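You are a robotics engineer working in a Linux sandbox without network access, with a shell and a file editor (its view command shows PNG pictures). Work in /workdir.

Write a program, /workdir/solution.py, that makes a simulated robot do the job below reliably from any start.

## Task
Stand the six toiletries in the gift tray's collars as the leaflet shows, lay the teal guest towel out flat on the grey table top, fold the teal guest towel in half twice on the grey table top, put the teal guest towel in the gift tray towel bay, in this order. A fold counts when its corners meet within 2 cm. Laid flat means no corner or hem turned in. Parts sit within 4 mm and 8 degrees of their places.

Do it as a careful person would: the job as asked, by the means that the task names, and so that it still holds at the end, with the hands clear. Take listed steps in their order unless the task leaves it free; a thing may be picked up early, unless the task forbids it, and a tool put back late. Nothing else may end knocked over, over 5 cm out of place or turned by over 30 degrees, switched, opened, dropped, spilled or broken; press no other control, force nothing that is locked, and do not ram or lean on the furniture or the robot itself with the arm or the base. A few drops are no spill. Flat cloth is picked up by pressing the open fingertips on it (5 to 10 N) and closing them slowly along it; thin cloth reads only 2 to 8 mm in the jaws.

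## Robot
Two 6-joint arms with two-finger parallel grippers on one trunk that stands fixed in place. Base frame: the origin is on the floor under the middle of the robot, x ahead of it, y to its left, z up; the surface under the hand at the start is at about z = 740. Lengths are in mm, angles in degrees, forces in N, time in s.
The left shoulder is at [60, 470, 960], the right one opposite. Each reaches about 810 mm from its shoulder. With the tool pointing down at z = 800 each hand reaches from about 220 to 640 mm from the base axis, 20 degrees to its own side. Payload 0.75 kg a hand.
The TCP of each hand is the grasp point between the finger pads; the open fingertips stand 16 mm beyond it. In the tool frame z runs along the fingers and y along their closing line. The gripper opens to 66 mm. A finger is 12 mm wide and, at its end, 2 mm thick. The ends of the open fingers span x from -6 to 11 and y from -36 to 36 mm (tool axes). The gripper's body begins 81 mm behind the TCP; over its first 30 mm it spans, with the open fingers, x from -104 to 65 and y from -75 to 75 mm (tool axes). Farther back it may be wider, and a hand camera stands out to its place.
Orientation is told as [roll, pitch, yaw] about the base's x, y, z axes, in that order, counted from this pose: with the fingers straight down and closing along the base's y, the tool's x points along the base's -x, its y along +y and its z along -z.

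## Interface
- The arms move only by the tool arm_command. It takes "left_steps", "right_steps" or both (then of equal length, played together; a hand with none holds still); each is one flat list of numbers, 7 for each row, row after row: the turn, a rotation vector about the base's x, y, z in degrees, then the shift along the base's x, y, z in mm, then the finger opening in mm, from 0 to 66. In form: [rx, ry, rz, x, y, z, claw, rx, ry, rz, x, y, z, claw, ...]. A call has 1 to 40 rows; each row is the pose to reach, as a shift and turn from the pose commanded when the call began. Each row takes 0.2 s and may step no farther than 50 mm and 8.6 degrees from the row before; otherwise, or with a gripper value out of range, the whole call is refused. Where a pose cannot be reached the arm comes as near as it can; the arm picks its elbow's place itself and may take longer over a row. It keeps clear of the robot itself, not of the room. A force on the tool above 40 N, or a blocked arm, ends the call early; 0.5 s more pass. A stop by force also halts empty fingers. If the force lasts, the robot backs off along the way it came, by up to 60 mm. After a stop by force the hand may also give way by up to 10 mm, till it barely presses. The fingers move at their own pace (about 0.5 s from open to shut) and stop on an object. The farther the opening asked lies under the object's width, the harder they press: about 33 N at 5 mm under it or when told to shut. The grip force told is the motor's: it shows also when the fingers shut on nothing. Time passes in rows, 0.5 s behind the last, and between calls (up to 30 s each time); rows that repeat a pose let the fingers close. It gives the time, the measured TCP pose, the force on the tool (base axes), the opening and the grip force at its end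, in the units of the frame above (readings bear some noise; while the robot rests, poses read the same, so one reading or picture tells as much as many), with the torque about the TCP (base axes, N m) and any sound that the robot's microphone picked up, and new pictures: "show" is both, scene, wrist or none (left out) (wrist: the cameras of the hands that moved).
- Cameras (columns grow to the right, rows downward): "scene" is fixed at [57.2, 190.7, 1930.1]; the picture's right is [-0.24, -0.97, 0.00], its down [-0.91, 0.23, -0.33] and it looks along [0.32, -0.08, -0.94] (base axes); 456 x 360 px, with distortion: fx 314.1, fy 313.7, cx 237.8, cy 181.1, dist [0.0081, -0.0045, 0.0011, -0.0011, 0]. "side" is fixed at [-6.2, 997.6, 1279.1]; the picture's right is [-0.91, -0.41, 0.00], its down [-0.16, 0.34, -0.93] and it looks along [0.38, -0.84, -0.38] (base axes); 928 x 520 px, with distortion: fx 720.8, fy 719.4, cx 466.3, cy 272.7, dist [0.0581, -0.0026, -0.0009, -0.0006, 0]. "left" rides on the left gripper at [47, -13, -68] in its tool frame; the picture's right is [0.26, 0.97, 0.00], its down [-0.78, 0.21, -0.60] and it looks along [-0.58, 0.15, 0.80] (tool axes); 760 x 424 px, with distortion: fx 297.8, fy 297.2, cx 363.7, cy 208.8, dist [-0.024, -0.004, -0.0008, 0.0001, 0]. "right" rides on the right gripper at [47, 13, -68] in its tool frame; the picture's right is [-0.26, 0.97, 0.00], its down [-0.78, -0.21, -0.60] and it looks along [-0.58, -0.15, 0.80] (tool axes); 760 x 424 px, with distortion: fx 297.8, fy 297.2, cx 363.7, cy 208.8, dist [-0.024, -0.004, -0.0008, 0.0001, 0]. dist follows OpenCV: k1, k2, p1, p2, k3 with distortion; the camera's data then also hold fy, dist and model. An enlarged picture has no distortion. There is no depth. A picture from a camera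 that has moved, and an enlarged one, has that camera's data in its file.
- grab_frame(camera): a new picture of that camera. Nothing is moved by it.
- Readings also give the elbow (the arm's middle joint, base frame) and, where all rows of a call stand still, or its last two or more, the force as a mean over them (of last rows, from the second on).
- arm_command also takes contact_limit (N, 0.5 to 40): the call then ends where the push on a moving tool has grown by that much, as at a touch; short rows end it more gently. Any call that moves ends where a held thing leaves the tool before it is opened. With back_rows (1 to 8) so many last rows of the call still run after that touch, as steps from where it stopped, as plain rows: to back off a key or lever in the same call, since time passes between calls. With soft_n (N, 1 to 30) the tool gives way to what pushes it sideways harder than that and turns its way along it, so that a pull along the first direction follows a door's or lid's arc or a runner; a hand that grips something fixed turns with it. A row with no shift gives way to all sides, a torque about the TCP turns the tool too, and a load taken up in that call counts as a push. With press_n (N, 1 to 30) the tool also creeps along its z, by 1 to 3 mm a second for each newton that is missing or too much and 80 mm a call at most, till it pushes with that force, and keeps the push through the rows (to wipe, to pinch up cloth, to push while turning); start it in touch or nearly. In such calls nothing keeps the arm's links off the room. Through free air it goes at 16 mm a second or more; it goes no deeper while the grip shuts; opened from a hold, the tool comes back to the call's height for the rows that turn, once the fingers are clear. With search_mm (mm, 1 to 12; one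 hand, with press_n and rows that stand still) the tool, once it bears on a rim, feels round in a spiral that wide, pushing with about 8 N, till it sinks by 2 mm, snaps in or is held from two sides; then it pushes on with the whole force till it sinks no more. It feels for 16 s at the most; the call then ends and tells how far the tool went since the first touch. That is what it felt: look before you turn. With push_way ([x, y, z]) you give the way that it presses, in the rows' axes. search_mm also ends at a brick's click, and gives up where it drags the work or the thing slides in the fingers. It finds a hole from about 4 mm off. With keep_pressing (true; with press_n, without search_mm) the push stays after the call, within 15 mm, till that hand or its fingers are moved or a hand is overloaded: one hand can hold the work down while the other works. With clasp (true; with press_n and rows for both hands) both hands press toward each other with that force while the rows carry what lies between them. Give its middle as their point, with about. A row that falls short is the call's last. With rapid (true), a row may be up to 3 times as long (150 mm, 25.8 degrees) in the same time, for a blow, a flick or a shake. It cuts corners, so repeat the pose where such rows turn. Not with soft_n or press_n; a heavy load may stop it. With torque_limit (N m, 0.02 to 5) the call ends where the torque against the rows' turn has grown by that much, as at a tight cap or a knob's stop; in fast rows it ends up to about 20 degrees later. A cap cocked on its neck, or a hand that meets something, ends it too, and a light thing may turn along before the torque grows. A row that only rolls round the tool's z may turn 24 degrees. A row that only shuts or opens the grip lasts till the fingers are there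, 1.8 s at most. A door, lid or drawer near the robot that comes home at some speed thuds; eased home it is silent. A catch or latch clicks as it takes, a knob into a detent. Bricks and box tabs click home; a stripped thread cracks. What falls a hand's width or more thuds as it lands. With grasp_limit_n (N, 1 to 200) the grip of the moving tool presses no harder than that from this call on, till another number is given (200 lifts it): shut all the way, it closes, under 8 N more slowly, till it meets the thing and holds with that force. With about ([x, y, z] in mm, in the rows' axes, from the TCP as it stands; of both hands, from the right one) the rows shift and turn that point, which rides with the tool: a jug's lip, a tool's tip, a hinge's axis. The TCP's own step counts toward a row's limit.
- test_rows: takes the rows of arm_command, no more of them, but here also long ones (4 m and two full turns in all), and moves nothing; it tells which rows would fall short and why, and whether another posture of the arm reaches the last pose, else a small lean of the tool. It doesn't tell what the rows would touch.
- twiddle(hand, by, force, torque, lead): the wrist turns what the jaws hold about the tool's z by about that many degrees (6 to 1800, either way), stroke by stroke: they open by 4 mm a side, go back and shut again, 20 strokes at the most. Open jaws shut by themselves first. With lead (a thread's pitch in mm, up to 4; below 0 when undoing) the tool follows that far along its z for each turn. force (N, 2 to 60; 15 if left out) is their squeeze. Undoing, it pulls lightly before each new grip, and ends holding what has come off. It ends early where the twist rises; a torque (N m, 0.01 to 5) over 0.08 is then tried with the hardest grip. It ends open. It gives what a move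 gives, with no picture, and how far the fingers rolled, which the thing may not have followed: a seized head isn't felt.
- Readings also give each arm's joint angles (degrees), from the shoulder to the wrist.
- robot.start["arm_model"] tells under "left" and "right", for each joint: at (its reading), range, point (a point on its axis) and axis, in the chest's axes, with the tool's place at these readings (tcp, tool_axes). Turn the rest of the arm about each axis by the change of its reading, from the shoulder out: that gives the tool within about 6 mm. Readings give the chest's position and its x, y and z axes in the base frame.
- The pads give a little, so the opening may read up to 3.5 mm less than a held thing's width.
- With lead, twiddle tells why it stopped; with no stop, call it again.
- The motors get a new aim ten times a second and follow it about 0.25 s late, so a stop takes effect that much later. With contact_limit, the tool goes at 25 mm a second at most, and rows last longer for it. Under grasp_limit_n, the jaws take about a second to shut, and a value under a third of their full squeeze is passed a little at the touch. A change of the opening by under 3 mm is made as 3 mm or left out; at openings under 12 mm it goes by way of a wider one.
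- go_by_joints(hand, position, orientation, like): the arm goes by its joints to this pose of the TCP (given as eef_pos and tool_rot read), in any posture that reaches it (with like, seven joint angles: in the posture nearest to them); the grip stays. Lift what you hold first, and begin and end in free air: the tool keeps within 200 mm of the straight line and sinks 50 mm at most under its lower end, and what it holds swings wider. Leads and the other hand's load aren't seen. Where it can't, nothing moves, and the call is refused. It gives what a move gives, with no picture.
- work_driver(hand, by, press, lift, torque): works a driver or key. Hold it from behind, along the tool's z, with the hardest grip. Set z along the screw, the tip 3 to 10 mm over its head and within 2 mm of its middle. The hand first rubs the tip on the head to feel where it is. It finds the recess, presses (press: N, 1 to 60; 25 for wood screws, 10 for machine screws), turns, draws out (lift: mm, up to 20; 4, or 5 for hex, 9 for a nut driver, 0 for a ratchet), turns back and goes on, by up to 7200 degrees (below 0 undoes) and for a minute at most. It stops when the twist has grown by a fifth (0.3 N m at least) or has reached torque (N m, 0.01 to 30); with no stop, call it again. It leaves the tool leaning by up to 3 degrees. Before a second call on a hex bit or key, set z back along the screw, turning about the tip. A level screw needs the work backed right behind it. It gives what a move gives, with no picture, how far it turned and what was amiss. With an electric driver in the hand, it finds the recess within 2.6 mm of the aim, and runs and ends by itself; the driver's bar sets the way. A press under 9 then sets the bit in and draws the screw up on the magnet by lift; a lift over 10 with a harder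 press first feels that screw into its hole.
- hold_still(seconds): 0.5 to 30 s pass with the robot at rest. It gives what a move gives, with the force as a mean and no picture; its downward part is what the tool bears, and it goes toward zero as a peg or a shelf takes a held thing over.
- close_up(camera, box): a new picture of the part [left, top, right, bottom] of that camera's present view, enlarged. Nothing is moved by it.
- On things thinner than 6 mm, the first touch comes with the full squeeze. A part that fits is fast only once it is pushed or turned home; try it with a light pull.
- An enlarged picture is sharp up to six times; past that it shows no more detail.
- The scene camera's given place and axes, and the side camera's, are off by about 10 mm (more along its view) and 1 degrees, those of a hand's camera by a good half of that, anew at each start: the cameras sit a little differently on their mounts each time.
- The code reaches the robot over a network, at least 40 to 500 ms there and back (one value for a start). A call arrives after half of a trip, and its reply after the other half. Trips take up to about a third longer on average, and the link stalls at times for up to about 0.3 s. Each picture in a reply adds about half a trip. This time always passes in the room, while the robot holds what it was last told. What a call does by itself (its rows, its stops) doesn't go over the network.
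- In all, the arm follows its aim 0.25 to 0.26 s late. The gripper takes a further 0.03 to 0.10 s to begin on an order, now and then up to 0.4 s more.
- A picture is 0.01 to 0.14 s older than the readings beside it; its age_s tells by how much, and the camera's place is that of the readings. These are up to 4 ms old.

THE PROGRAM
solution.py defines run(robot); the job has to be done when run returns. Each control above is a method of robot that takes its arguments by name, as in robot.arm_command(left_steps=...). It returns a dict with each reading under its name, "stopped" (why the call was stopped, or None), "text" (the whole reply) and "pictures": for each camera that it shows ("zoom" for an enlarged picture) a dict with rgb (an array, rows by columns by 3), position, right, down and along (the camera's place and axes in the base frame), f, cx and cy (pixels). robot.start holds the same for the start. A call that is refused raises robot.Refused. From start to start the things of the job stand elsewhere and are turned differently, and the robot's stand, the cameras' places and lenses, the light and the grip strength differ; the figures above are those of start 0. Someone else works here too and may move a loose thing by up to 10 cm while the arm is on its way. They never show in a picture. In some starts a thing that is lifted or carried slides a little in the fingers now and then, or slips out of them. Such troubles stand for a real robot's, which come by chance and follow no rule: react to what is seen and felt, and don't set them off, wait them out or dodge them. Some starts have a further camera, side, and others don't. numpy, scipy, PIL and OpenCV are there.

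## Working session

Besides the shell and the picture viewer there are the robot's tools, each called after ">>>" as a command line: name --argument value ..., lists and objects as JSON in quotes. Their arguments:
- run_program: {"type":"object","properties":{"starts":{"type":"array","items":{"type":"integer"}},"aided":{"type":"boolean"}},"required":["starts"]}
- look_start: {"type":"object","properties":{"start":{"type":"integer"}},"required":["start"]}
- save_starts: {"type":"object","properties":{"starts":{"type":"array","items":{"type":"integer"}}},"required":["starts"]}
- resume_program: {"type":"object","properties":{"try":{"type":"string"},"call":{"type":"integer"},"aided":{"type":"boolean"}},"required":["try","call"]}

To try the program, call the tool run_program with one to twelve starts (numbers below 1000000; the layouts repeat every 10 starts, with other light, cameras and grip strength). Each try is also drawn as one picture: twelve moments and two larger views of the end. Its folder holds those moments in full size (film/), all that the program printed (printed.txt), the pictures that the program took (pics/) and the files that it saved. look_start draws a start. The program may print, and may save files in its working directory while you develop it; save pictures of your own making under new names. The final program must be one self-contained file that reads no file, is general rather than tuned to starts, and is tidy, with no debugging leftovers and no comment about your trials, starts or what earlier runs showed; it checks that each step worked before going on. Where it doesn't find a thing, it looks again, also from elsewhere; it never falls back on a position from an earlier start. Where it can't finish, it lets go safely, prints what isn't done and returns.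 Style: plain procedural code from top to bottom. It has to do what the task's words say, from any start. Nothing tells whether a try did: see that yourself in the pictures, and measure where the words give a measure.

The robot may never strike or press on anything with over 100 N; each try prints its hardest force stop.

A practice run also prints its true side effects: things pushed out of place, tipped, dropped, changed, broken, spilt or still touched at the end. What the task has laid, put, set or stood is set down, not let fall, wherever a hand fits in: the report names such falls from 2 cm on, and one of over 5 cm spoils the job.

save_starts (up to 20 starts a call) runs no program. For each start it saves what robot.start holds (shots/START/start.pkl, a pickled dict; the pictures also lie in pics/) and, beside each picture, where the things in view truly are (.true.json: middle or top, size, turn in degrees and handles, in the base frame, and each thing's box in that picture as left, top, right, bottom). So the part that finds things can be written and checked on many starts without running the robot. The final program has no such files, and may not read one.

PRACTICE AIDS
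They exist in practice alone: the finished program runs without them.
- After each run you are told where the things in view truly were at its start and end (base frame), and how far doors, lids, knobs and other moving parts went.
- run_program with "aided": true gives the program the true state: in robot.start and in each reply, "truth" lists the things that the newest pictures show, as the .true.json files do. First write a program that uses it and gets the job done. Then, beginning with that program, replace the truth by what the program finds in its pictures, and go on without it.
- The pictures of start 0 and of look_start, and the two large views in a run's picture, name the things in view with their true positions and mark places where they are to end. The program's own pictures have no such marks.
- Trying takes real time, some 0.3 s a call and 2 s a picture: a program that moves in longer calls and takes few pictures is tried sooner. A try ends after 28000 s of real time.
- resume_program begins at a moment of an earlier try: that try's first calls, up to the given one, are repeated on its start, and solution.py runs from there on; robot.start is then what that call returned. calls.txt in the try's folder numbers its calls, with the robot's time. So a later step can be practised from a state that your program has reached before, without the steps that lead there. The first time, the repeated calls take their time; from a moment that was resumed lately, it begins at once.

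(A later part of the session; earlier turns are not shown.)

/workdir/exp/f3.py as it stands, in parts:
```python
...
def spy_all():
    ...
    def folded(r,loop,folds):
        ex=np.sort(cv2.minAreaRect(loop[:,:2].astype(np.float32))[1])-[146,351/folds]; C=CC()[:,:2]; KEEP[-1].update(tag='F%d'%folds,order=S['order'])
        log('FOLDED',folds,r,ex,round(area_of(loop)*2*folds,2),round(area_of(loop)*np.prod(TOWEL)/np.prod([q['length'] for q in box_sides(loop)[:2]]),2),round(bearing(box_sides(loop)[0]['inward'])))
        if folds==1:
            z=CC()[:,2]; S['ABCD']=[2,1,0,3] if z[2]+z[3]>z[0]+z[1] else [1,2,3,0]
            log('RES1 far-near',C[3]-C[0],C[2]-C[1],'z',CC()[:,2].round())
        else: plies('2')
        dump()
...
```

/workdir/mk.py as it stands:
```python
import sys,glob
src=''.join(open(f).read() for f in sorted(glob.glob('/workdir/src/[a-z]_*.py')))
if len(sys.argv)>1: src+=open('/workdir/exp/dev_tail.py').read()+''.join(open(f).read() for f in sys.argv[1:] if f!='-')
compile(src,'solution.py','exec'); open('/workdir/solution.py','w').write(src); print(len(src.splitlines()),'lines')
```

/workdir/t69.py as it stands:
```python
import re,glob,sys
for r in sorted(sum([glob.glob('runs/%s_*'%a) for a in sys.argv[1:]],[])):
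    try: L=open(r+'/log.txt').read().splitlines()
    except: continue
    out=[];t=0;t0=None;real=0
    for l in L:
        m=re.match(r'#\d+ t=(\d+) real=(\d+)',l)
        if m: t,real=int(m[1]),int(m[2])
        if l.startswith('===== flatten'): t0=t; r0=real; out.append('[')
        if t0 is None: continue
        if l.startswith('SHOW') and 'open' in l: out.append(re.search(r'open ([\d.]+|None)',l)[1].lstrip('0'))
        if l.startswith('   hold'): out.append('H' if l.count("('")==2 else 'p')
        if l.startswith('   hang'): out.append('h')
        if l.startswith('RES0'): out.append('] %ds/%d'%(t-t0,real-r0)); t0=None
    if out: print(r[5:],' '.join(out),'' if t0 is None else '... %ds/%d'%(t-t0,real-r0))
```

>>> run_program --starts '[50,51,52,54,55,56,58,59,60,63,66,67]' --aided true

```text
start 50: the program ran to its end; ended at 2002 s after 1113 calls; force stops 1, the hardest at 40 N; side effects: none; picture: runs/079_start50/film.png
truly, at the start (base frame, mm): small shower gel bottle middle [404.0, 226.0, 783.0], turned 6.0 degrees; small bath foam bottle middle [337.0, 403.0, 783.0], turned -108.0 degrees; rose soap carton middle [345.0, 283.0, 775.0], turned -160.0 degrees; body butter jar middle [664.0, 196.0, 760.0], turned 5.0 degrees; lip balm stick middle [549.0, 191.0, 773.0], turned -90.0 degrees; bath oil vial middle [565.0, 140.0, 772.0], turned -149.0 degrees; teal guest towel middle [350.0, -66.0, 762.0], its own corners [[333.0, 12.0, 743.0], [299.0, -99.0, 747.0], [292.0, -217.0, 749.0], [383.0, 17.0, 746.0]], 25% lying open; grey table top top [528.0, -100.0, 740.0], turned 90.0 degrees; gift tray towel bay top [328.0, -410.0, 746.0], turned 90.0 degrees; gift tray middle [363.0, -410.0, 755.0], turned -90.0 degrees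; gift set leaflet middle [665.0, -140.0, 873.0], turned -96.0 degrees; folded orange t-shirt middle [369.0, 1030.0, 791.0], turned -90.0 degrees; folded orange t-shirt middle [370.0, 1025.0, 771.0], turned -89.0 degrees
truly, at the end (base frame, mm): small shower gel bottle middle [465.0, -299.0, 789.0], turned -9.0 degrees; small bath foam bottle middle [466.0, -338.0, 789.0], turned -137.0 degrees; rose soap carton middle [466.0, -391.0, 781.0], turned 90.0 degrees; body butter jar middle [467.0, -451.0, 766.0], turned -69.0 degrees; lip balm stick middle [466.0, -493.0, 779.0], turned -150.0 degrees; bath oil vial middle [467.0, -525.0, 778.0], turned 135.0 degrees; teal guest towel middle [446.0, 119.0, 748.0], its own corners [[322.0, 177.0, 744.0], [485.0, 326.0, 743.0], [390.0, 79.0, 743.0], [525.0, -105.0, 754.0]], 52% lying open; grey table top top [528.0, -100.0, 740.0], turned 90.0 degrees; gift tray towel bay top [329.0, -410.0, 746.0], turned 90.0 degrees; gift set leaflet middle [665.0, -140.0, 873.0], turned -96.0 degrees; gift tray middle [364.0, -410.0, 755.0], turned -90.0 degrees; bath bead box middle [798.0, 500.0, 777.0], turned -97.0 degrees

start 51: the program ran to its end; ended at 2079 s after 1179 calls; force stops 0; side effects: none; picture: runs/079_start51/film.png
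truly, at the start (base frame, mm): small shower gel bottle middle [383.0, 390.0, 783.0], turned 75.0 degrees; small bath foam bottle middle [301.0, 250.0, 783.0], turned -65.0 degrees; rose soap carton middle [551.0, 297.0, 775.0], turned 161.0 degrees; body butter jar middle [328.0, 551.0, 760.0], turned -42.0 degrees; lip balm stick middle [395.0, 243.0, 773.0], turned -49.0 degrees; bath oil vial middle [421.0, 338.0, 772.0], turned -77.0 degrees; teal guest towel middle [494.0, 59.0, 763.0], its own corners [[453.0, 135.0, 743.0], [442.0, 30.0, 743.0], [499.0, -85.0, 743.0], [501.0, 133.0, 751.0]], 22% lying open; grey table top top [578.0, 50.0, 740.0], turned 90.0 degrees; gift tray towel bay top [378.0, -260.0, 746.0], turned 90.0 degrees; gift tray middle [413.0, -260.0, 755.0], turned -90.0 degrees
truly, at the end (base frame, mm): small shower gel bottle middle [517.0, -147.0, 789.0], turned 119.0 degrees; small bath foam bottle middle [517.0, -186.0, 789.0], turned 11.0 degrees; rose soap carton middle [517.0, -241.0, 781.0], turned 90.0 degrees; body butter jar middle [518.0, -300.0, 766.0], turned -162.0 degrees; lip balm stick middle [517.0, -344.0, 779.0], turned -48.0 degrees; bath oil vial middle [518.0, -374.0, 778.0], turned -91.0 degrees; teal guest towel middle [500.0, 309.0, 747.0], its own corners [[560.0, 132.0, 751.0], [570.0, 134.0, 743.0], [580.0, 492.0, 743.0], [572.0, 468.0, 752.0]], 52% lying open; grey table top top [578.0, 50.0, 740.0], turned 90.0 degrees; gift tray towel bay top [380.0, -260.0, 746.0], turned 90.0 degrees; gift tray middle [415.0, -259.0, 755.0], turned -90.0 degrees
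Stopped: the right hand has no clear way
Not done: fold the towel in half again; put the towel in its bay

start 52: the program ran to its end; ended at 1968 s after 903 calls; force stops 1, the hardest at 40 N; side effects: none; picture: runs/079_start52/film.png
truly, at the start (base frame, mm): small shower gel bottle middle [459.0, 267.0, 783.0], turned -23.0 degrees; small bath foam bottle middle [376.0, 422.0, 783.0], turned -178.0 degrees; rose soap carton middle [388.0, 276.0, 775.0], turned 26.0 degrees; body butter jar middle [587.0, 319.0, 760.0], turned -4.0 degrees; lip balm stick middle [432.0, 26.0, 773.0], turned 161.0 degrees; bath oil vial middle [316.0, 249.0, 772.0], turned -89.0 degrees; teal guest towel middle [466.0, -22.0, 765.0], its own corners [[398.0, 113.0, 743.0], [397.0, -35.0, 744.0], [368.0, -99.0, 743.0], [525.0, 55.0, 766.0]], 25% lying open; grey table top top [528.0, -100.0, 740.0], turned 90.0 degrees; gift tray towel bay top [328.0, -410.0, 746.0], turned 90.0 degrees; gift tray middle [363.0, -410.0, 755.0], turned -90.0 degrees; gift set leaflet middle [743.0, -200.0, 873.0], turned -93.0 degrees
truly, at the end (base frame, mm): small shower gel bottle middle [467.0, -297.0, 789.0], turned -37.0 degrees; small bath foam bottle middle [466.0, -336.0, 789.0], turned 153.0 degrees; rose soap carton middle [467.0, -390.0, 781.0], turned -90.0 degrees; body butter jar middle [467.0, -450.0, 766.0], turned -19.0 degrees; lip balm stick middle [466.0, -493.0, 779.0], turned -168.0 degrees; bath oil vial middle [466.0, -524.0, 778.0], turned -13.0 degrees; teal guest towel middle [343.0, 102.0, 751.0], its own corners [[323.0, 30.0, 743.0], [221.0, -44.0, 748.0], [271.0, 184.0, 743.0], [519.0, 239.0, 744.0]], 62% lying open; grey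 table top top [528.0, -100.0, 740.0], turned 90.0 degrees; gift tray towel bay top [329.0, -409.0, 746.0], turned 90.0 degrees; gift tray middle [364.0, -409.0, 755.0], turned -90.0 degrees

start 54: the program ran to its end; ended at 1976 s after 1035 calls; force stops 0; side effects: none; picture: runs/079_start54/film.png
truly, at the start (base frame, mm): small shower gel bottle middle [235.0, 135.0, 783.0], turned 0.0 degrees; small bath foam bottle middle [358.0, 194.0, 783.0], turned -62.0 degrees; rose soap carton middle [485.0, 322.0, 775.0], turned -39.0 degrees; body butter jar middle [384.0, 310.0, 760.0], turned 85.0 degrees; lip balm stick middle [307.0, 203.0, 773.0], turned -31.0 degrees; bath oil vial middle [424.0, 175.0, 772.0], turned 145.0 degrees; teal guest towel middle [437.0, -62.0, 763.0], its own corners [[453.0, 15.0, 743.0], [384.0, -62.0, 743.0], [354.0, -191.0, 746.0], [492.0, 0.0, 776.0]], 23% lying open; grey table top top [528.0, -100.0, 740.0], turned 90.0 degrees; gift tray towel bay top [328.0, -410.0, 746.0], turned 90.0 degrees; gift tray middle [363.0, -410.0, 755.0], turned -90.0 degrees; gift set leaflet middle [630.0, -201.0, 873.0], turned -92.0 degrees
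truly, at the end (base frame, mm): small shower gel bottle middle [470.0, -299.0, 789.0], turned -30.0 degrees; small bath foam bottle middle [470.0, -339.0, 789.0], turned -78.0 degrees; rose soap carton middle [469.0, -393.0, 781.0], turned -89.0 degrees; body butter jar middle [469.0, -453.0, 766.0], turned 147.0 degrees; lip balm stick middle [470.0, -495.0, 779.0], turned -17.0 degrees; bath oil vial middle [470.0, -527.0, 778.0], turned 129.0 degrees; teal guest towel middle [323.0, -403.0, 758.0], its own corners [[234.0, -344.0, 774.0], [247.0, -318.0, 761.0], [249.0, -321.0, 755.0], [245.0, -330.0, 752.0]], 27% lying open; grey table top top [528.0, -100.0, 740.0], turned 90.0 degrees; gift tray towel bay top [332.0, -411.0, 746.0], turned 90.0 degrees; gift tray middle [367.0, -411.0, 755.0], turned -90.0 degrees
Not done: make the towel's corners meet within 20 mm (measured: 25)

start 55: the program ran to its end; ended at 1937 s after 1090 calls; force stops 0; side effects: none; picture: runs/079_start55/film.png
truly, at the start (base frame, mm): small shower gel bottle middle [331.0, 207.0, 783.0], turned -180.0 degrees; small bath foam bottle middle [604.0, 280.0, 783.0], turned 174.0 degrees; rose soap carton middle [248.0, 127.0, 775.0], turned -129.0 degrees; body butter jar middle [405.0, 505.0, 760.0], turned 37.0 degrees; lip balm stick middle [470.0, 314.0, 773.0], turned -5.0 degrees; bath oil vial middle [387.0, 397.0, 772.0], turned -114.0 degrees; teal guest towel middle [426.0, 37.0, 763.0], its own corners [[430.0, 118.0, 743.0], [364.0, 31.0, 743.0], [350.0, -80.0, 743.0], [460.0, 94.0, 767.0]], 24% lying open; grey table top top [528.0, 0.0, 740.0], turned 90.0 degrees; gift tray towel bay top [328.0, -310.0, 746.0], turned 90.0 degrees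; gift tray middle [363.0, -310.0, 755.0], turned -90.0 degrees; gift set leaflet middle [632.0, -94.0, 873.0], turned -86.0 degrees
truly, at the end (base frame, mm): small shower gel bottle middle [467.0, -197.0, 789.0], turned -164.0 degrees; small bath foam bottle middle [467.0, -237.0, 789.0], turned 159.0 degrees; rose soap carton middle [467.0, -290.0, 781.0], turned -90.0 degrees; body butter jar middle [467.0, -351.0, 766.0], turned 8.0 degrees; lip balm stick middle [468.0, -393.0, 779.0], turned -51.0 degrees; bath oil vial middle [468.0, -425.0, 778.0], turned -127.0 degrees; teal guest towel middle [418.0, 116.0, 745.0], its own corners [[412.0, 209.0, 743.0], [352.0, 333.0, 743.0], [241.0, -4.0, 743.0], [516.0, -98.0, 746.0]], 81% lying open; grey table top top [528.0, 0.0, 740.0], turned 90.0 degrees; gift tray towel bay top [330.0, -310.0, 746.0], turned 90.0 degrees; gift set leaflet middle [632.0, -94.0, 873.0], turned -86.0 degrees; gift tray middle [365.0, -310.0, 755.0], turned -90.0 degrees; bath bead box middle [798.0, 600.0, 777.0], turned -97.0 degrees

start 56: the program ran to its end; ended at 1979 s after 1078 calls; force stops 0; side effects: none; picture: runs/079_start56/film.png
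truly, at the start (base frame, mm): small shower gel bottle middle [350.0, 229.0, 783.0], turned -61.0 degrees; small bath foam bottle middle [420.0, 474.0, 783.0], turned -28.0 degrees; rose soap carton middle [550.0, 139.0, 775.0], turned -123.0 degrees; body butter jar middle [353.0, 147.0, 760.0], turned 10.0 degrees; lip balm stick middle [657.0, 324.0, 773.0], turned -133.0 degrees; bath oil vial middle [437.0, 264.0, 772.0], turned 11.0 degrees; teal guest towel middle [467.0, 1.0, 763.0], its own corners [[428.0, 80.0, 743.0], [416.0, -29.0, 743.0], [480.0, -146.0, 744.0], [485.0, 84.0, 751.0]], 22% lying open; grey table top top [628.0, 0.0, 740.0], turned 90.0 degrees; gift tray towel bay top [428.0, -310.0, 746.0], turned 90.0 degrees; gift tray middle [463.0, -310.0, 755.0], turned -90.0 degrees
truly, at the end (base frame, mm): small shower gel bottle middle [567.0, -198.0, 789.0], turned -45.0 degrees; small bath foam bottle middle [566.0, -238.0, 789.0], turned -59.0 degrees; rose soap carton middle [567.0, -291.0, 781.0], turned -90.0 degrees; body butter jar middle [568.0, -351.0, 766.0], turned -21.0 degrees; lip balm stick middle [568.0, -394.0, 779.0], turned -150.0 degrees; bath oil vial middle [567.0, -425.0, 778.0], turned 9.0 degrees; teal guest towel middle [495.0, 127.0, 746.0], its own corners [[552.0, 366.0, 755.0], [361.0, 162.0, 748.0], [567.0, -103.0, 759.0], [420.0, 89.0, 743.0]], 54% lying open; grey table top top [628.0, 0.0, 740.0], turned 90.0 degrees; gift tray towel bay top [430.0, -310.0, 746.0], turned 90.0 degrees; gift set leaflet middle [795.0, -26.0, 873.0], turned -89.0 degrees; gift tray middle [465.0, -310.0, 755.0], turned -90.0 degrees; bath bead box middle [898.0, 600.0, 777.0], turned -97.0 degrees

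start 58: the program ran to its end; ended at 1623 s after 961 calls; force stops 0; side effects: none; picture: runs/079_start58/film.png
truly, at the start (base frame, mm): small shower gel bottle middle [365.0, 186.0, 783.0], turned 171.0 degrees; small bath foam bottle middle [486.0, 189.0, 783.0], turned 138.0 degrees; rose soap carton middle [455.0, 261.0, 775.0], turned -11.0 degrees; body butter jar middle [483.0, 16.0, 760.0], turned 115.0 degrees; lip balm stick middle [462.0, 317.0, 773.0], turned 52.0 degrees; bath oil vial middle [294.0, 125.0, 772.0], turned 94.0 degrees; teal guest towel middle [362.0, -147.0, 764.0], its own corners [[359.0, -67.0, 743.0], [306.0, -154.0, 743.0], [308.0, -286.0, 743.0], [415.0, -75.0, 753.0]], 23% lying open; grey table top top [528.0, -150.0, 740.0], turned 90.0 degrees; gift tray towel bay top [328.0, -460.0, 746.0], turned 90.0 degrees; gift tray middle [363.0, -460.0, 755.0], turned -90.0 degrees; gift set leaflet middle [709.0, -93.0, 873.0], turned -81.0 degrees
truly, at the end (base frame, mm): small shower gel bottle middle [464.0, -348.0, 789.0], turned -173.0 degrees; small bath foam bottle middle [463.0, -389.0, 789.0], turned 167.0 degrees; rose soap carton middle [463.0, -442.0, 781.0], turned -90.0 degrees; body butter jar middle [463.0, -501.0, 766.0], turned 159.0 degrees; lip balm stick middle [463.0, -545.0, 779.0], turned 6.0 degrees; bath oil vial middle [462.0, -576.0, 778.0], turned 123.0 degrees; teal guest towel middle [315.0, -458.0, 758.0], its own corners [[400.0, -390.0, 764.0], [390.0, -371.0, 767.0], [383.0, -369.0, 752.0], [388.0, -387.0, 749.0]], 28% lying open; grey table top top [528.0, -150.0, 740.0], turned 90.0 degrees; gift tray towel bay top [326.0, -460.0, 746.0], turned 90.0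 degrees; gift tray middle [361.0, -460.0, 755.0], turned -90.0 degrees
All done.

start 59: the program ran to its end; ended at 1630 s after 865 calls; force stops 0; side effects: none; picture: runs/079_start59/film.png
truly, at the start (base frame, mm): small shower gel bottle middle [323.0, 174.0, 783.0], turned -100.0 degrees; small bath foam bottle middle [418.0, 210.0, 783.0], turned 65.0 degrees; rose soap carton middle [560.0, 125.0, 775.0], turned 84.0 degrees; body butter jar middle [418.0, 56.0, 760.0], turned 114.0 degrees; lip balm stick middle [387.0, -16.0, 773.0], turned 167.0 degrees; bath oil vial middle [488.0, 65.0, 772.0], turned 116.0 degrees; teal guest towel middle [510.0, -163.0, 763.0], its own corners [[491.0, -81.0, 743.0], [454.0, -178.0, 743.0], [457.0, -306.0, 749.0], [539.0, -93.0, 750.0]], 23% lying open; grey table top top [578.0, -150.0, 740.0], turned 90.0 degrees; gift tray towel bay top [378.0, -460.0, 746.0], turned 90.0 degrees; gift tray middle [413.0, -460.0, 755.0], turned -90.0 degrees
truly, at the end (base frame, mm): small shower gel bottle middle [512.0, -346.0, 789.0], turned -84.0 degrees; small bath foam bottle middle [512.0, -385.0, 789.0], turned 34.0 degrees; rose soap carton middle [511.0, -439.0, 781.0], turned 90.0 degrees; body butter jar middle [510.0, -498.0, 766.0], turned 158.0 degrees; lip balm stick middle [511.0, -542.0, 779.0], turned -164.0 degrees; bath oil vial middle [511.0, -573.0, 778.0], turned 161.0 degrees; teal guest towel middle [365.0, -456.0, 757.0], its own corners [[433.0, -361.0, 756.0], [428.0, -375.0, 770.0], [437.0, -381.0, 749.0], [431.0, -362.0, 749.0]], 27% lying open; grey table top top [578.0, -150.0, 740.0], turned 90.0 degrees; gift tray towel bay top [374.0, -457.0, 746.0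], turned 90.0 degrees; gift tray middle [409.0, -457.0, 755.0], turned -90.0 degrees
All done.

start 60: the program ran to its end; ended at 2087 s after 1083 calls; force stops 0; side effects: none; picture: runs/079_start60/film.png
truly, at the start (base frame, mm): small shower gel bottle middle [404.0, 226.0, 783.0], turned 6.0 degrees; small bath foam bottle middle [337.0, 403.0, 783.0], turned -108.0 degrees; rose soap carton middle [345.0, 283.0, 775.0], turned -160.0 degrees; body butter jar middle [664.0, 196.0, 760.0], turned 5.0 degrees; lip balm stick middle [549.0, 191.0, 773.0], turned -90.0 degrees; bath oil vial middle [565.0, 141.0, 772.0], turned -149.0 degrees; teal guest towel middle [350.0, -66.0, 762.0], its own corners [[333.0, 12.0, 743.0], [299.0, -98.0, 747.0], [292.0, -217.0, 749.0], [383.0, 17.0, 746.0]], 25% lying open; grey table top top [528.0, -100.0, 740.0], turned 90.0 degrees; gift tray towel bay top [328.0, -410.0, 746.0], turned 90.0 degrees; gift tray middle [363.0, -410.0, 755.0], turned -90.0 degrees; gift set leaflet middle [665.0, -139.0, 873.0], turned -96.0 degrees
truly, at the end (base frame, mm): small shower gel bottle middle [467.0, -299.0, 789.0], turned -10.0 degrees; small bath foam bottle middle [467.0, -338.0, 789.0], turned -135.0 degrees; rose soap carton middle [467.0, -392.0, 781.0], turned 90.0 degrees; body butter jar middle [468.0, -451.0, 766.0], turned -70.0 degrees; lip balm stick middle [467.0, -493.0, 779.0], turned -153.0 degrees; bath oil vial middle [467.0, -526.0, 778.0], turned 135.0 degrees; teal guest towel middle [449.0, 92.0, 747.0], its own corners [[514.0, 324.0, 750.0], [294.0, 142.0, 743.0], [508.0, -76.0, 759.0], [320.0, 31.0, 743.0]], 55% lying open; grey table top top [528.0, -100.0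, 740.0], turned 90.0 degrees; gift tray towel bay top [330.0, -411.0, 746.0], turned 90.0 degrees; gift set leaflet middle [665.0, -139.0, 873.0], turned -96.0 degrees; bath bead box middle [798.0, 500.0, 777.0], turned -97.0 degrees; gift tray middle [365.0, -411.0, 755.0], turned -90.0 degrees

start 63: the program ran to its end; ended at 1289 s after 646 calls; force stops 0; side effects: none; picture: runs/079_start63/film.png
truly, at the start (base frame, mm): small shower gel bottle middle [376.0, 194.0, 783.0], turned -1.0 degrees; small bath foam bottle middle [289.0, 106.0, 783.0], turned 83.0 degrees; rose soap carton middle [463.0, 451.0, 775.0], turned -19.0 degrees; body butter jar middle [371.0, 474.0, 760.0], turned -73.0 degrees; lip balm stick middle [327.0, 321.0, 773.0], turned -27.0 degrees; bath oil vial middle [456.0, 303.0, 772.0], turned -76.0 degrees; teal guest towel middle [413.0, 78.0, 764.0], its own corners [[409.0, 170.0, 743.0], [353.0, 70.0, 743.0], [336.0, -48.0, 745.0], [441.0, 131.0, 785.0]], 23% lying open; grey table top top [528.0, 0.0, 740.0], turned 90.0 degrees; gift tray towel bay top [328.0, -310.0, 746.0], turned 90.0 degrees; gift tray middle [363.0, -310.0, 755.0], turned -90.0 degrees; gift set leaflet middle [766.0, -139.0, 873.0], turned -87.0 degrees
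truly, at the end (base frame, mm): small shower gel bottle middle [468.0, -197.0, 789.0], turned 43.0 degrees; small bath foam bottle middle [467.0, -236.0, 789.0], turned 97.0 degrees; rose soap carton middle [468.0, -290.0, 781.0], turned -90.0 degrees; body butter jar middle [468.0, -350.0, 766.0], turned -103.0 degrees; lip balm stick middle [467.0, -393.0, 779.0], turned -28.0 degrees; bath oil vial middle [466.0, -425.0, 778.0], turned -81.0 degrees; teal guest towel middle [482.0, 340.0, 747.0], its own corners [[563.0, 525.0, 743.0], [552.0, 496.0, 750.0], [541.0, 168.0, 752.0], [556.0, 167.0, 750.0]], 53% lying open; grey table top top [528.0, 0.0, 740.0], turned 90.0 degrees; gift tray towel bay top [330.0, -309.0, 746.0], turned 90.0 degrees; gift tray middle [365.0, -309.0, 755.0], turned -90.0 degrees
Stopped: the right hand has no clear way
Not done: fold the towel in half again; put the towel in its bay

start 66: the program ran to its end; ended at 2197 s after 1181 calls; force stops 0; side effects: none; picture: runs/079_start66/film.png
truly, at the start (base frame, mm): small shower gel bottle middle [350.0, 229.0, 783.0], turned -61.0 degrees; small bath foam bottle middle [420.0, 474.0, 783.0], turned -27.0 degrees; rose soap carton middle [550.0, 140.0, 775.0], turned -123.0 degrees; body butter jar middle [353.0, 147.0, 760.0], turned 10.0 degrees; lip balm stick middle [657.0, 324.0, 773.0], turned -133.0 degrees; bath oil vial middle [437.0, 264.0, 772.0], turned 11.0 degrees; teal guest towel middle [467.0, 2.0, 763.0], its own corners [[428.0, 80.0, 743.0], [416.0, -29.0, 743.0], [480.0, -146.0, 744.0], [485.0, 84.0, 751.0]], 22% lying open; grey table top top [628.0, 0.0, 740.0], turned 90.0 degrees; gift tray towel bay top [428.0, -310.0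, 746.0], turned 90.0 degrees; gift tray middle [463.0, -310.0, 755.0], turned -90.0 degrees
truly, at the end (base frame, mm): small shower gel bottle middle [571.0, -318.0, 789.0], turned -29.0 degrees; small bath foam bottle middle [583.0, -356.0, 789.0], turned -40.0 degrees; rose soap carton middle [599.0, -406.0, 781.0], turned -73.0 degrees; body butter jar middle [616.0, -464.0, 766.0], turned 56.0 degrees; lip balm stick middle [629.0, -505.0, 779.0], turned -130.0 degrees; bath oil vial middle [639.0, -535.0, 778.0], turned 27.0 degrees; teal guest towel middle [425.0, -326.0, 763.0], its own corners [[497.0, -246.0, 751.0], [504.0, -270.0, 757.0], [506.0, -265.0, 743.0], [493.0, -244.0, 747.0]], 23% lying open; grey table top top [628.0, 0.0, 740.0], turned 90.0 degrees; gift tray towel bay top [474.0, -466.0, 746.0], turned 107.0 degrees; gift tray middle [507.0, -455.0, 755.0], turned -73.0 degrees

start 67: the program ran to its end; ended at 1870 s after 1049 calls; force stops 0; side effects: none; picture: runs/079_start67/film.png
truly, at the start (base frame, mm): small shower gel bottle middle [601.0, 364.0, 783.0], turned 160.0 degrees; small bath foam bottle middle [347.0, 56.0, 783.0], turned -140.0 degrees; rose soap carton middle [392.0, 289.0, 775.0], turned -168.0 degrees; body butter jar middle [484.0, 291.0, 760.0], turned -180.0 degrees; lip balm stick middle [403.0, 89.0, 773.0], turned -122.0 degrees; bath oil vial middle [569.0, 124.0, 772.0], turned -107.0 degrees; teal guest towel middle [491.0, 12.0, 763.0], its own corners [[491.0, 93.0, 743.0], [435.0, 4.0, 743.0], [422.0, -124.0, 748.0], [542.0, 89.0, 748.0]], 23% lying open; grey table top top [578.0, -50.0, 740.0], turned 90.0 degrees; gift tray towel bay top [378.0, -360.0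, 746.0], turned 90.0 degrees
truly, at the end (base frame, mm): small shower gel bottle middle [516.0, -246.0, 789.0], turned 174.0 degrees; small bath foam bottle middle [517.0, -287.0, 789.0], turned -110.0 degrees; rose soap carton middle [517.0, -339.0, 781.0], turned 90.0 degrees; body butter jar middle [517.0, -399.0, 766.0], turned 135.0 degrees; lip balm stick middle [517.0, -443.0, 779.0], turned -93.0 degrees; bath oil vial middle [516.0, -474.0, 778.0], turned -106.0 degrees; teal guest towel middle [373.0, 96.0, 744.0], its own corners [[234.0, 250.0, 748.0], [522.0, 269.0, 747.0], [510.0, -88.0, 745.0], [217.0, -69.0, 743.0]], 98% lying open; grey table top top [578.0, -50.0, 740.0], turned 90.0 degrees; gift tray towel bay top [380.0, -358.0, 746.0], turned 90.0 degrees; gift tray middle [415.0, -358.0, 755.0], turned -90.0 degrees
```

```bash
cd /workdir; python3 mk.py; python3 t69.py 079 | cut -c1-260; for r in runs/079_*; do echo == $r $(cat $r/printed.txt | tr '\n' ' ' | cut -c1-200) $(grep -E "^END|^LATE|^EDGES" $r/log.txt | cut -c1-48 | tr '\n' ' '); grep -E "^RES(G|3)|Traceback" $r/log.txt | cut -c1-120; done
```

```text
2586 lines
079_start50 [ .25 p h p h p .53 H .58 H .55 p h p h p .48 p .49 p h p h p .36 p h p .49 H .54 H .9 H .39 p h p .48 H h p h p .56 H .94 H .96 H .99 H .99 ] 1113s/2889 [ .8 H .97 H 1.0 ] 94s/172 [ .28 p h p h p .48 p h p h p ... 205s/666
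079_start51 [ .22 p h p h p .51 H .99 H .92 H 1.0 ] 237s/689 [ .27 p h .24 p h p .56 H .96 H 1.0 ] 204s/489 [ .28 p h p h p h p .53 p h p .53 p h p h p .53 H .88 H .87 H .91 H .99 ] 537s/1423 [ .8 H 1.0 ] 52s/108 
079_start52 [ .26 p h p .58 H .88 H .39 p h p .51 H .81 p h p .58 H .6 p h p h p .62 H .81 H .84 p h p h p .52 H .7 H .17 p .27 p h p h p h p h p .48 H ... 1385s/3782
079_start54 [ .23 p h p h p .61 H .82 p .8 p h p .51 H .68 p h .71 p h .72 p h p .56 p h p .53 H .85 p .84 H .83 p h .83 H .82 p h p h h .28 p h p h p .54 H .65 p h p .52 H .96 H 1.0 ] 1328s/3287 
079_start55 [ .24 p h p h p h p .58 p h p h p .5 H .87 H .96 H .96 H .87 p h p .56 H .99 ] 584s/1630 [ .51 p .51 p h p h p h p .53 H .85 H .91 H .97 H 1.0 ] 411s/1038 [ .27 p h p h p ... 108s/391
079_start56 [ .22 p h p h p .49 H .97 ] 154s/417 [ .28 p h p h p .54 H .99 ] 160s/436 [ .27 p h p h p .5 H .85 H .99 ] 187s/467 [ .52 p h .51 p h p h .36 p h p h p .5 p h p .54 p h p .54 p h p .54 p h p .54 p h p ... 605s/1553
079_start58 [ .23 p h p .55 H .98 H .9 H .97 H 1.0 ] 276s/684 [ .27 p h .27 p h p h p .55 H .85 p h p .53 H .77 p h p .58 H .97 H .99 ] 502s/1272 
079_start59 [ .23 p h p h p .59 H .85 H .67 p h p .55 H .56 H h p .56 H .52 p h p h p .62 H .97 H 1.0 ] 750s/1947 [ .79 H .96 H 1.0 ] 101s/195 [ .75 H .99 ] 53s/92 
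079_start60 [ .26 p h p h p h p .43 H .45 H .81 H .84 H .97 H 1.0 ] 377s/935 [ .79 H h p .56 H 1.0 ] 149s/363 [ .72 H 1.0 ] 50s/102 [ .75 H .99 ] 53s/97 [ .79 H 1.0 ] 54s/102 [ .27 p h p h p h p .52 H .74 p h p h p .54 H .85 p h p ... 489s/1309
079_start63 [ .23 p h p h p h p .47 H .75 p h .74 p h p .59 H .88 H .93 H 1.0 ] 550s/1407 
079_start66 [ .22 p h p h p .55 H 1.0 ] 161s/522 [ .27 p h p h p h p .55 H h p .61 p h p .54 H .93 H .95 H .86 H .82 H .66 p .66 p .66 p .66 p .66 p .66 p h p h p .53 p h .51 p h .24 p .24 p h p h p .52 H .54 H .98 H .97 H .97 ] 1173s/2810 
079_start67 [ .23 p h p .55 H .77 p h p .55 p h p .56 H .77 H .84 H h p .53 H .98 H .96 H .99 ] 647s/1833 [ .79 H 1.0 ] 49s/100 [ .78 H .85 p h .85 p h p .61 H h p .55 H .41 p h p .55 H .98 ] 478s/1206 [ .76 H .99 ] 47s/104 [ .81 H ... 41s/109
== runs/079_start50 EDGES 193.4785377316523 598.0 tray [ 357.5 -410. LATE END 1113 4632
RESG gap 34.3 true 34.9 3967
== runs/079_start51 Stopped: the right hand has no clear way Not done: fold the towel in half again; put the towel in its bay EDGES 210.46462982148705 746.0 tray [ 410.5 -259 END 1179 4748
RESG gap 32.6 true 34.0 1723
RESG gap 32.2 true 47.9 2582
== runs/079_start52 EDGES 195.9822342884753 602.0 tray [ 370. -406. LATE END 903 4493
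== runs/079_start54 Not done: make the towel's corners meet within 20 mm (measured: 25) EDGES 202.6340254228205 594.0 tray [ 370.6 -416. END 1035 4354
RESG gap 25.4 true 23.6 4200
RES3 spread 29.1 ABCD [[1, -2, 12], [5, 7, 15], [3, 10, 21], [-10, -16, 34]] [244.0, -328.0] []
== runs/079_start55 EDGES 198.72350725268427 702.0 tray [ 372.7 -310 LATE END 1090 4553
RESG gap 33.2 true 31.4 4163
== runs/079_start56 EDGES 275.8406431392876 692.0 tray [ 465.8 -314. LATE END 1078 4351
RESG gap 34.0 true 33.8 1308
RESG gap 35.3 true 35.8 2025
== runs/079_start58 All done. EDGES 196.3122080882627 546.0 tray [ 364.3 -462. END 961 3440
RESG gap 19.4 true 31.3 1578
RESG gap 19.8 true 31.3 1600
RESG gap 19.8 true 31.3 1624
RESG gap 19.2 true 31.3 1648
RESG gap 16.0 true 21.2 3293
RES3 spread 27.0 ABCD [[-2, -8, 9], [-7, 10, 12], [0, 8, 27], [10, -11, 24]] [390.0, -379.0] []
== runs/079_start59 All done. EDGES 223.21361787589728 546.0 tray [ 411.2 -459 END 865 3451
RESG gap 6.6 true 27.3 3318
RES3 spread 20.4 ABCD [[5, -11, 9], [-1, 8, 9], [1, 9, 16], [-4, -5, 30]] [432.0, -370.0] []
== runs/079_start60 EDGES 193.80468291718228 598.0 tray [ 357.8 -412 LATE END 1083 4385
RESG gap 24.7 true 28.0 3078
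== runs/079_start63 Stopped: the right hand has no clear way Not done: fold the towel in half again; put the towel in its bay EDGES 211.59143955003572 694.0 tray [ 363.6 -314 END 646 2459
== runs/079_start66 EDGES 274.9722154470956 694.0 tray [ 463. -314. LATE END 1181 4831
RESG gap 22.0 true 21.9 1416
RESG gap 21.3 true 25.9 4722
RES3 spread 28.2 ABCD [[6, -9, 3], [-7, 12, 7], [-3, 10, 11], [4, -14, 17]] [500.0, -256.0] []
== runs/079_start67 EDGES 220.76593499995892 648.0 tray [ 414.8 -360 LATE END 1049 4335
```

```bash
cd /workdir; for r in runs/079_*; do echo == $r; grep -E "^RES(1|2|H )|^RESULT (fold|put|lies|scoop)" $r/log.txt | sed -E 's/RESULT //; s/ spread//; s/ABCD //; s/\], \[/|/g; s/[][]//g; s/far-near//; s/ z .*//; s/  +/ /g' | cut -c1-135 | uniq | grep -v "fold_once True\|fold_again True"; done
```

```text
== runs/079_start50
RESH 1 left 118. 123. 5.0 true (7, -112.0, 119.0) 55 5.0
RESH 1 right 120. 126. 6.0 true (12, -115.0, 126.0) 45 5.0
fold_once False 908 3534
RESH 1 left 118. 118. 0.0 true (8, -110.0, 118.0) 56 5.0
RESH 1 right 120. 122. 2.0 true (8, -115.0, 123.0) 47 3.6
RES1 7. -7. -10. -5.
RESH 2 left 138. 137. -1.0 true (2, 9, 65, -128, 16|75, -131, 8|69, 140, 5|74, 130, 10) 60 7.7
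RES2 34.9 -14, -1, 3|-2, 8, 4|0, 9, 17|16, -17, 19 402.0, 237.0 
== runs/079_start51
RESH 1 left 120. 121. 1.0 true (17, -105.0, 123.0) 54 3.8
RESH 1 right 127. 113. -14.0 true (-7, -119.0, 112.0) 43 4.0
RES1 -1. -5. -15. -1.
RESH 2 left 133. 153. 20.0 true (9, 27, 54, -132, 9|70, -130, 3|74, 152, 4|77, 137, 10) 58 8.9
fold_again False 524 1519
RES1 2. -16. -16. -1.
RESH 2 left 144. 141. -3.0 true (-13, 6, 44, -145, 9|60, -142, 3|69, 138, 4|73, 123, 10) 60 8.2
RES2 34.0 -14, 0, 3|1, 5, 7|-5, 8, 16|17, -14, 18 431.0, 239.0 
RESH 1 left 115. 116. 1.0 true (14, -106.0, 120.0) 55 3.8
RESH 1 right 124. 108. -16.0 true (-6, -114.0, 109.0) 45 4.2
RES1 2. -11. -25. -12.
RESH 2 left 136. 153. 17.0 true (7, 36, 60, -131, 12|84, -117, 7|77, 152, 5|77, 138, 9) 56 8.6
fold_again False 714 2422
RES1 1. -14. -25. -9.
RESH 2 left 137. 140. 3.0 true (-9, 11, 53, -134, 12|75, -130, 7|84, 134, 5|84, 119, 9) 59 8.6
RES2 47.9 -23, 3, 3|-2, 6, 3|4, 10, 14|20, -18, 12 448.0, 223.0 
RESH 1 left 124. 104. -20.0 true (-4, -109.0, 105.0) 55 4.4
RESH 1 right 142. 109. -33.0 true (-22, -133.0, 111.0) 43 3.4
fold_once False 1034 4092
RESH 1 left 121. 104. -17.0 true (-2, -107.0, 105.0) 55 4.1
RESH 1 right 123. 113. -10.0 true (0, -113.0, 113.0) 46 4.4
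RES1 -14. -1. -9. -2.
RESH 2 left 130. 151. 21.0 true (19, 29, 73, -124, 11|82, -122, 3|80, 149, 3|67, 141, 14) 57 9.5
fold_again False 1113 4439
RES1 -13. -9. -9. -1.
RESH 2 left 129. 149. 20.0 true (9, 29, 74, -122, 11|83, -120, 3|84, 144, 3|73, 127, 12) 59 8.2
fold_again False 1144 4572
RES1 -9. -20. -9. -1.
RESH 2 left 129. 155. 26.0 true (4, 33, 71, -126, 11|80, -123, 3|80, 150, 3|71, 125, 12) 62 8.4
fold_again False 1175 4739
== runs/079_start52
== runs/079_start54
RESH 1 left 120. 114. -6.0 true (14, -106.0, 119.0) 56 4.1
RESH 1 right 120. 118. -2.0 true (27, -103.0, 130.0) 49 4.2
RES1 4. -2. 9. -2.
RESH 2 left 133. 138. 5.0 true (16, 11, -78, -119, 6|-69, -122, 3|-60, 136, 3|-64, 138, 9) 64 8.8
RES2 23.6 0, -5, 6|6, 4, 9|6, 8, 14|-12, -6, 18 254.0, 246.0 
scoop True 1007 4248
put_in True 1012 4316
lies_in_bay True 1015 4324
== runs/079_start55
RESH 1 left 121. 117. -4.0 true (3, -113.0, 116.0) 55 5.0
RESH 1 right 120. 120. 0.0 true (12, -111.0, 123.0) 50 4.0
RES1 4. 2. 4. 1.
RESH 2 left 131. 148. 17.0 true (17, 24, -69, -126, 10|-66, -126, 3|-59, 150, 3|-61, 143, 9) 63 9.2
fold_again False 687 2480
RES1 2. 9. 3. 1.
RESH 2 left 128. 144. 16.0 true (8, 26, -82, -117, 10|-79, -116, 3|-60, 148, 4|-64, 131, 9) 67 8.4
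fold_again False 716 2613
RES1 4. 18. 4. 1.
RESH 2 left 125. 144. 19.0 true (4, 28, -84, -110, 9|-81, -109, 3|-52, 149, 4|-56, 127, 9) 72 8.5
fold_again False 745 2704
RES1 4. 24. 4. 1.
RESH 2 left 122. 139. 17.0 true (-5, 23, -85, -106, 9|-82, -106, 3|-45, 145, 4|-50, 118, 9) 75 8.2
fold_again False 774 2806
RESH 1 left 122. 115. -7.0 true (4, -113.0, 117.0) 53 3.9
RESH 1 right 121. 118. -3.0 true (13, -111.0, 123.0) 48 3.9
RES1 4. -2. 10. 0.
RESH 2 left 134. 133. -1.0 true (-1, -2, -61, -132, 5|-52, -131, 3|-51, 130, 3|-55, 132, 7) 63 8.2
RES2 31.4 -21, -10, 9|8, 2, 6|7, 4, 11|6, 5, 17 296.0, 242.0 
== runs/079_start56
RESH 1 left 120. 110. -10.0 true (-26, -122.0, 96.0) 51 4.2
RESH 1 right 122. 124. 2.0 true (-12, -126.0, 115.0) 45 4.2
RES1 -6. 9. 6. 10.
RESH 2 left None None true (2, -19, 60, -137, 9|55, -149, 3|57, 133, 3|51, 142, 9) 60 9.1
RES2 33.8 -1, 0, 3|-5, 20, 4|-1, -8, 15|6, -12, 21 473.0, 198.0 
RESH 1 left 120. 110. -10.0 true (-27, -123.0, 95.0) 54 4.2
RESH 1 right 138. 124. -14.0 true (-28, -143.0, 114.0) 43 4.2
RES1 -8. 9. 8. 10.
fold_again False 572 1873
RES1 -8. 9. 8. 10.
RESH 2 left None None true (-2, -23, 68, -141, 13|59, -152, 3|64, 132, 3|56, 142, 9) 58 8.7
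RES2 35.8 2, 2, 3|-10, 18, 6|0, -8, 15|8, -12, 21 456.0, 222.0 
RESH 1 left 122. 124. 2.0 true (-12, -123.0, 111.0) 52 3.4
RESH 1 right 128. 113. -15.0 true (-37, -130.0, 94.0) 44 3.8
RES1 1. 0. -19. 0.
fold_again False 738 2672
RES1 1. 0. -19. 0.
fold_again False 746 2689
RES1 1. 0. -19. 0.
fold_again False 754 2709
RES1 1. 0. -19. 0.
RESH 2 left 149. 139. -10.0 true (-4, 8, 48, -136, 12|68, -135, 3|62, 145, 3|63, 134, 9) 56 8.4
fold_again False 783 2793
== runs/079_start58
RESH 1 left 117. 109. -8.0 true (-16, -118.0, 102.0) 56 4.2
RESH 1 right 123. 110. -13.0 true (-31, -125.0, 94.0) 50 4.2
RES1 -12. 1. -17. 2.
RESH 2 left 148. 136. -12.0 true (-17, -1, 68, -144, 10|53, -129, 12|55, 128, 10|67, 127, 10) 59 9.0
fold_again False 511 1445
RES1 -12. 2. -13. 16.
RESH 2 left 133. 141. 8.0 true (21, 8, 71, -109, 11|86, -121, 11|87, 122, 11|75, 124, 10) 60 8.1
RES2 31.3 -20, 2, 3|3, 7, 3|10, 3, 19|8, -12, 21 422.0, 223.0 
put_in False 546 1587
RES2 31.3 -20, 2, 3|3, 7, 3|10, 3, 19|8, -12, 21 422.0, 223.0 
put_in False 556 1610
RES2 31.3 -20, 2, 3|3, 7, 3|10, 3, 19|8, -12, 21 422.0, 223.0 
put_in False 566 1634
RES2 31.3 -20, 2, 3|3, 7, 3|10, 3, 19|8, -12, 21 422.0, 223.0 
put_in False 576 1659
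RESH 1 left 117. 110. -7.0 true (-13, -114.0, 101.0) 57 4.2
RESH 1 right 124. 128. 4.0 true (-14, -125.0, 111.0) 47 3.9
RES1 -10. 10. 7. 11.
RESH 2 left 142. 156. 14.0 true (23, 0, 64, -127, 13|58, -141, 3|66, 141, 7|57, 150, 10) 59 8.1
fold_again False 884 3141
RES1 -10. 9. 6. 14.
RESH 2 left 142. 154. 12.0 true (21, -4, 63, -126, 13|58, -142, 3|74, 137, 7|65, 146, 10) 60 8.1
RES2 21.2 0, -12, 3|-8, 8, 4|0, 8, 18|8, -3, 19 400.0, 243.0 
scoop True 933 3356
put_in True 938 3415
lies_in_bay True 941 3420
== runs/079_start59
RESH 1 left 121. 105. -16.0 true (-24, -119.0, 94.0) 53 4.3
RESH 1 right 140. 114. -26.0 true (-37, -139.0, 102.0) 50 3.5
fold_once False 673 2596
RESH 1 left 120. 102. -18.0 true (-27, -119.0, 92.0) 56 3.8
RESH 1 right 126. 116. -10.0 true (-17, -122.0, 104.0) 50 5.4
fold_once False 742 2915
RESH 1 left 121. 105. -16.0 true (-26, -121.0, 94.0) 56 5.4
RESH 1 right 124. 110. -14.0 true (-26, -122.0, 97.0) 53 5.7
RES1 -17. -1. -9. -2.
RESH 2 left 138. 149. 11.0 true (20, 12, 60, -126, 10|68, -134, 4|65, 145, 3|48, 145, 11) 59 8.4
RES2 27.3 2, -18, 3|-2, 9, 3|2, 8, 8|-3, 2, 19 452.0, 226.0 
scoop True 837 3373
put_in True 842 3422
lies_in_bay True 845 3428
== runs/079_start60
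RESH 1 left 124. 102. -22.0 true (-17, -117.0, 99.0) 55 3.8
RESH 1 right 138. 109. -29.0 true (-26, -131.0, 105.0) 46 3.2
fold_once False 589 1792
RESH 1 left 115. 97. -18.0 true (-18, -111.0, 92.0) 63 4.5
RESH 1 right 114. 106. -8.0 true (3, -104.0, 107.0) 58 4.5
fold_once False 686 2248
RESH 1 left 118. 100. -18.0 true (-18, -112.0, 95.0) 62 3.8
RESH 1 right 130. 106. -24.0 true (-20, -125.0, 104.0) 59 3.2
fold_once False 732 2417
RESH 1 left 133. 106. -27.0 true (-21, -126.0, 104.0) 54 3.8
RESH 1 right 137. 111. -26.0 true (-23, -130.0, 107.0) 45 3.2
fold_once False 779 2614
RESH 1 left 120. 106. -14.0 true (-13, -115.0, 102.0) 55 3.8
RESH 1 right 119. 113. -6.0 true (-1, -113.0, 113.0) 47 4.2
RES1 -16. -3. -11. -2.
RESH 2 left 142. 149. 7.0 true (10, 8, 58, -133, 10|67, -142, 6|54, 151, 3|38, 144, 12) 61 7.7
RES2 28.0 3, -16, 3|9, 7, 3|2, 12, 8|-15, -2, 22 399.0, 241.0 
== runs/079_start63
RESH 1 left 114. 103. -11.0 true (-35, -122.0, 87.0) 53 4.4
RESH 1 right 122. 112. -10.0 true (-18, -121.0, 104.0) 47 4.8
RES1 -16. -6. -16. -5.
RESH 2 left 128. 152. 24.0 true (41, 52, 56, -114, 12|72, -112, 10|66, 164, 3|50, 155, 10) 56 9.2
fold_again False 582 2250
RES1 -16. -12. -15. -1.
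RESH 2 left 127. 146. 19.0 true (24, 47, 58, -113, 12|73, -112, 10|73, 155, 3|58, 134, 10) 58 8.2
fold_again False 612 2360
RES1 -12. -25. -16. 0.
RESH 2 left 124. 144. 20.0 true (18, 52, 58, -110, 12|74, -108, 10|71, 154, 3|59, 123, 10) 62 8.2
fold_again False 642 2450
== runs/079_start66
RESH 1 left 120. 122. 2.0 true (-14, -124.0, 109.0) 52 5.1
RESH 1 right 125. 124. -1.0 true (-13, -128.0, 115.0) 43 3.7
RES1 8. 2. 9. 3.
RESH 2 left 136. 146. 10.0 true (20, 13, 66, -124, 6|58, -129, 3|60, 141, 3|68, 143, 8) 59 8.2
RES2 21.9 -1, -10, 3|-7, 5, 6|-4, 8, 12|13, -4, 15 465.0, 214.0 
RESH 1 left 122. 121. -1.0 true (-13, -123.0, 109.0) 53 4.8
RESH 1 right 131. 116. -15.0 true (-23, -128.0, 105.0) 42 4.1
RES1 7. -11. -9. -10.
fold_again False 1085 4397
RES1 7. -11. -9. -10.
fold_again False 1093 4419
RES1 7. -11. -9. -10.
RESH 2 left 153. 143. -10.0 true (-6, 15, 59, -144, 10|67, -134, 3|59, 147, 3|64, 136, 7) 58 8.2
fold_again False 1124 4531
RES1 5. -10. -8. -10.
RESH 2 left 137. 142. 5.0 true (6, 23, 58, -128, 10|65, -123, 3|64, 143, 3|67, 131, 8) 60 8.2
RES2 25.9 5, -13, 3|-7, 10, 3|-3, 10, 8|4, -7, 16 465.0, 214.0 
scoop True 1174 4770
put_in True 1178 4825
lies_in_bay False 1181 4831
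== runs/079_start67
RESH 1 left 122. 102. -20.0 true (-28, -119.0, 92.0) 55 4.7
RESH 1 right 139. 110. -29.0 true (-37, -138.0, 101.0) 46 3.6
fold_once False 667 2526
RESH 1 left 122. 102. -20.0 true (-26, -120.0, 94.0) 54 4.3
RESH 1 right 124. 112. -12.0 true (-16, -122.0, 107.0) 46 4.7
fold_once False 714 2700
RESH 1 left 122. 102. -20.0 true (-26, -120.0, 94.0) 54 4.3
RESH 1 right 121. 113. -8.0 true (-17, -121.0, 104.0) 47 4.7
fold_once False 979 4027
RESH 1 left 125. 108. -17.0 true (-21, -120.0, 98.0) 52 4.7
RESH 1 right 139. 114. -25.0 true (-33, -139.0, 106.0) 48 3.2
fold_once False 1027 4226
```

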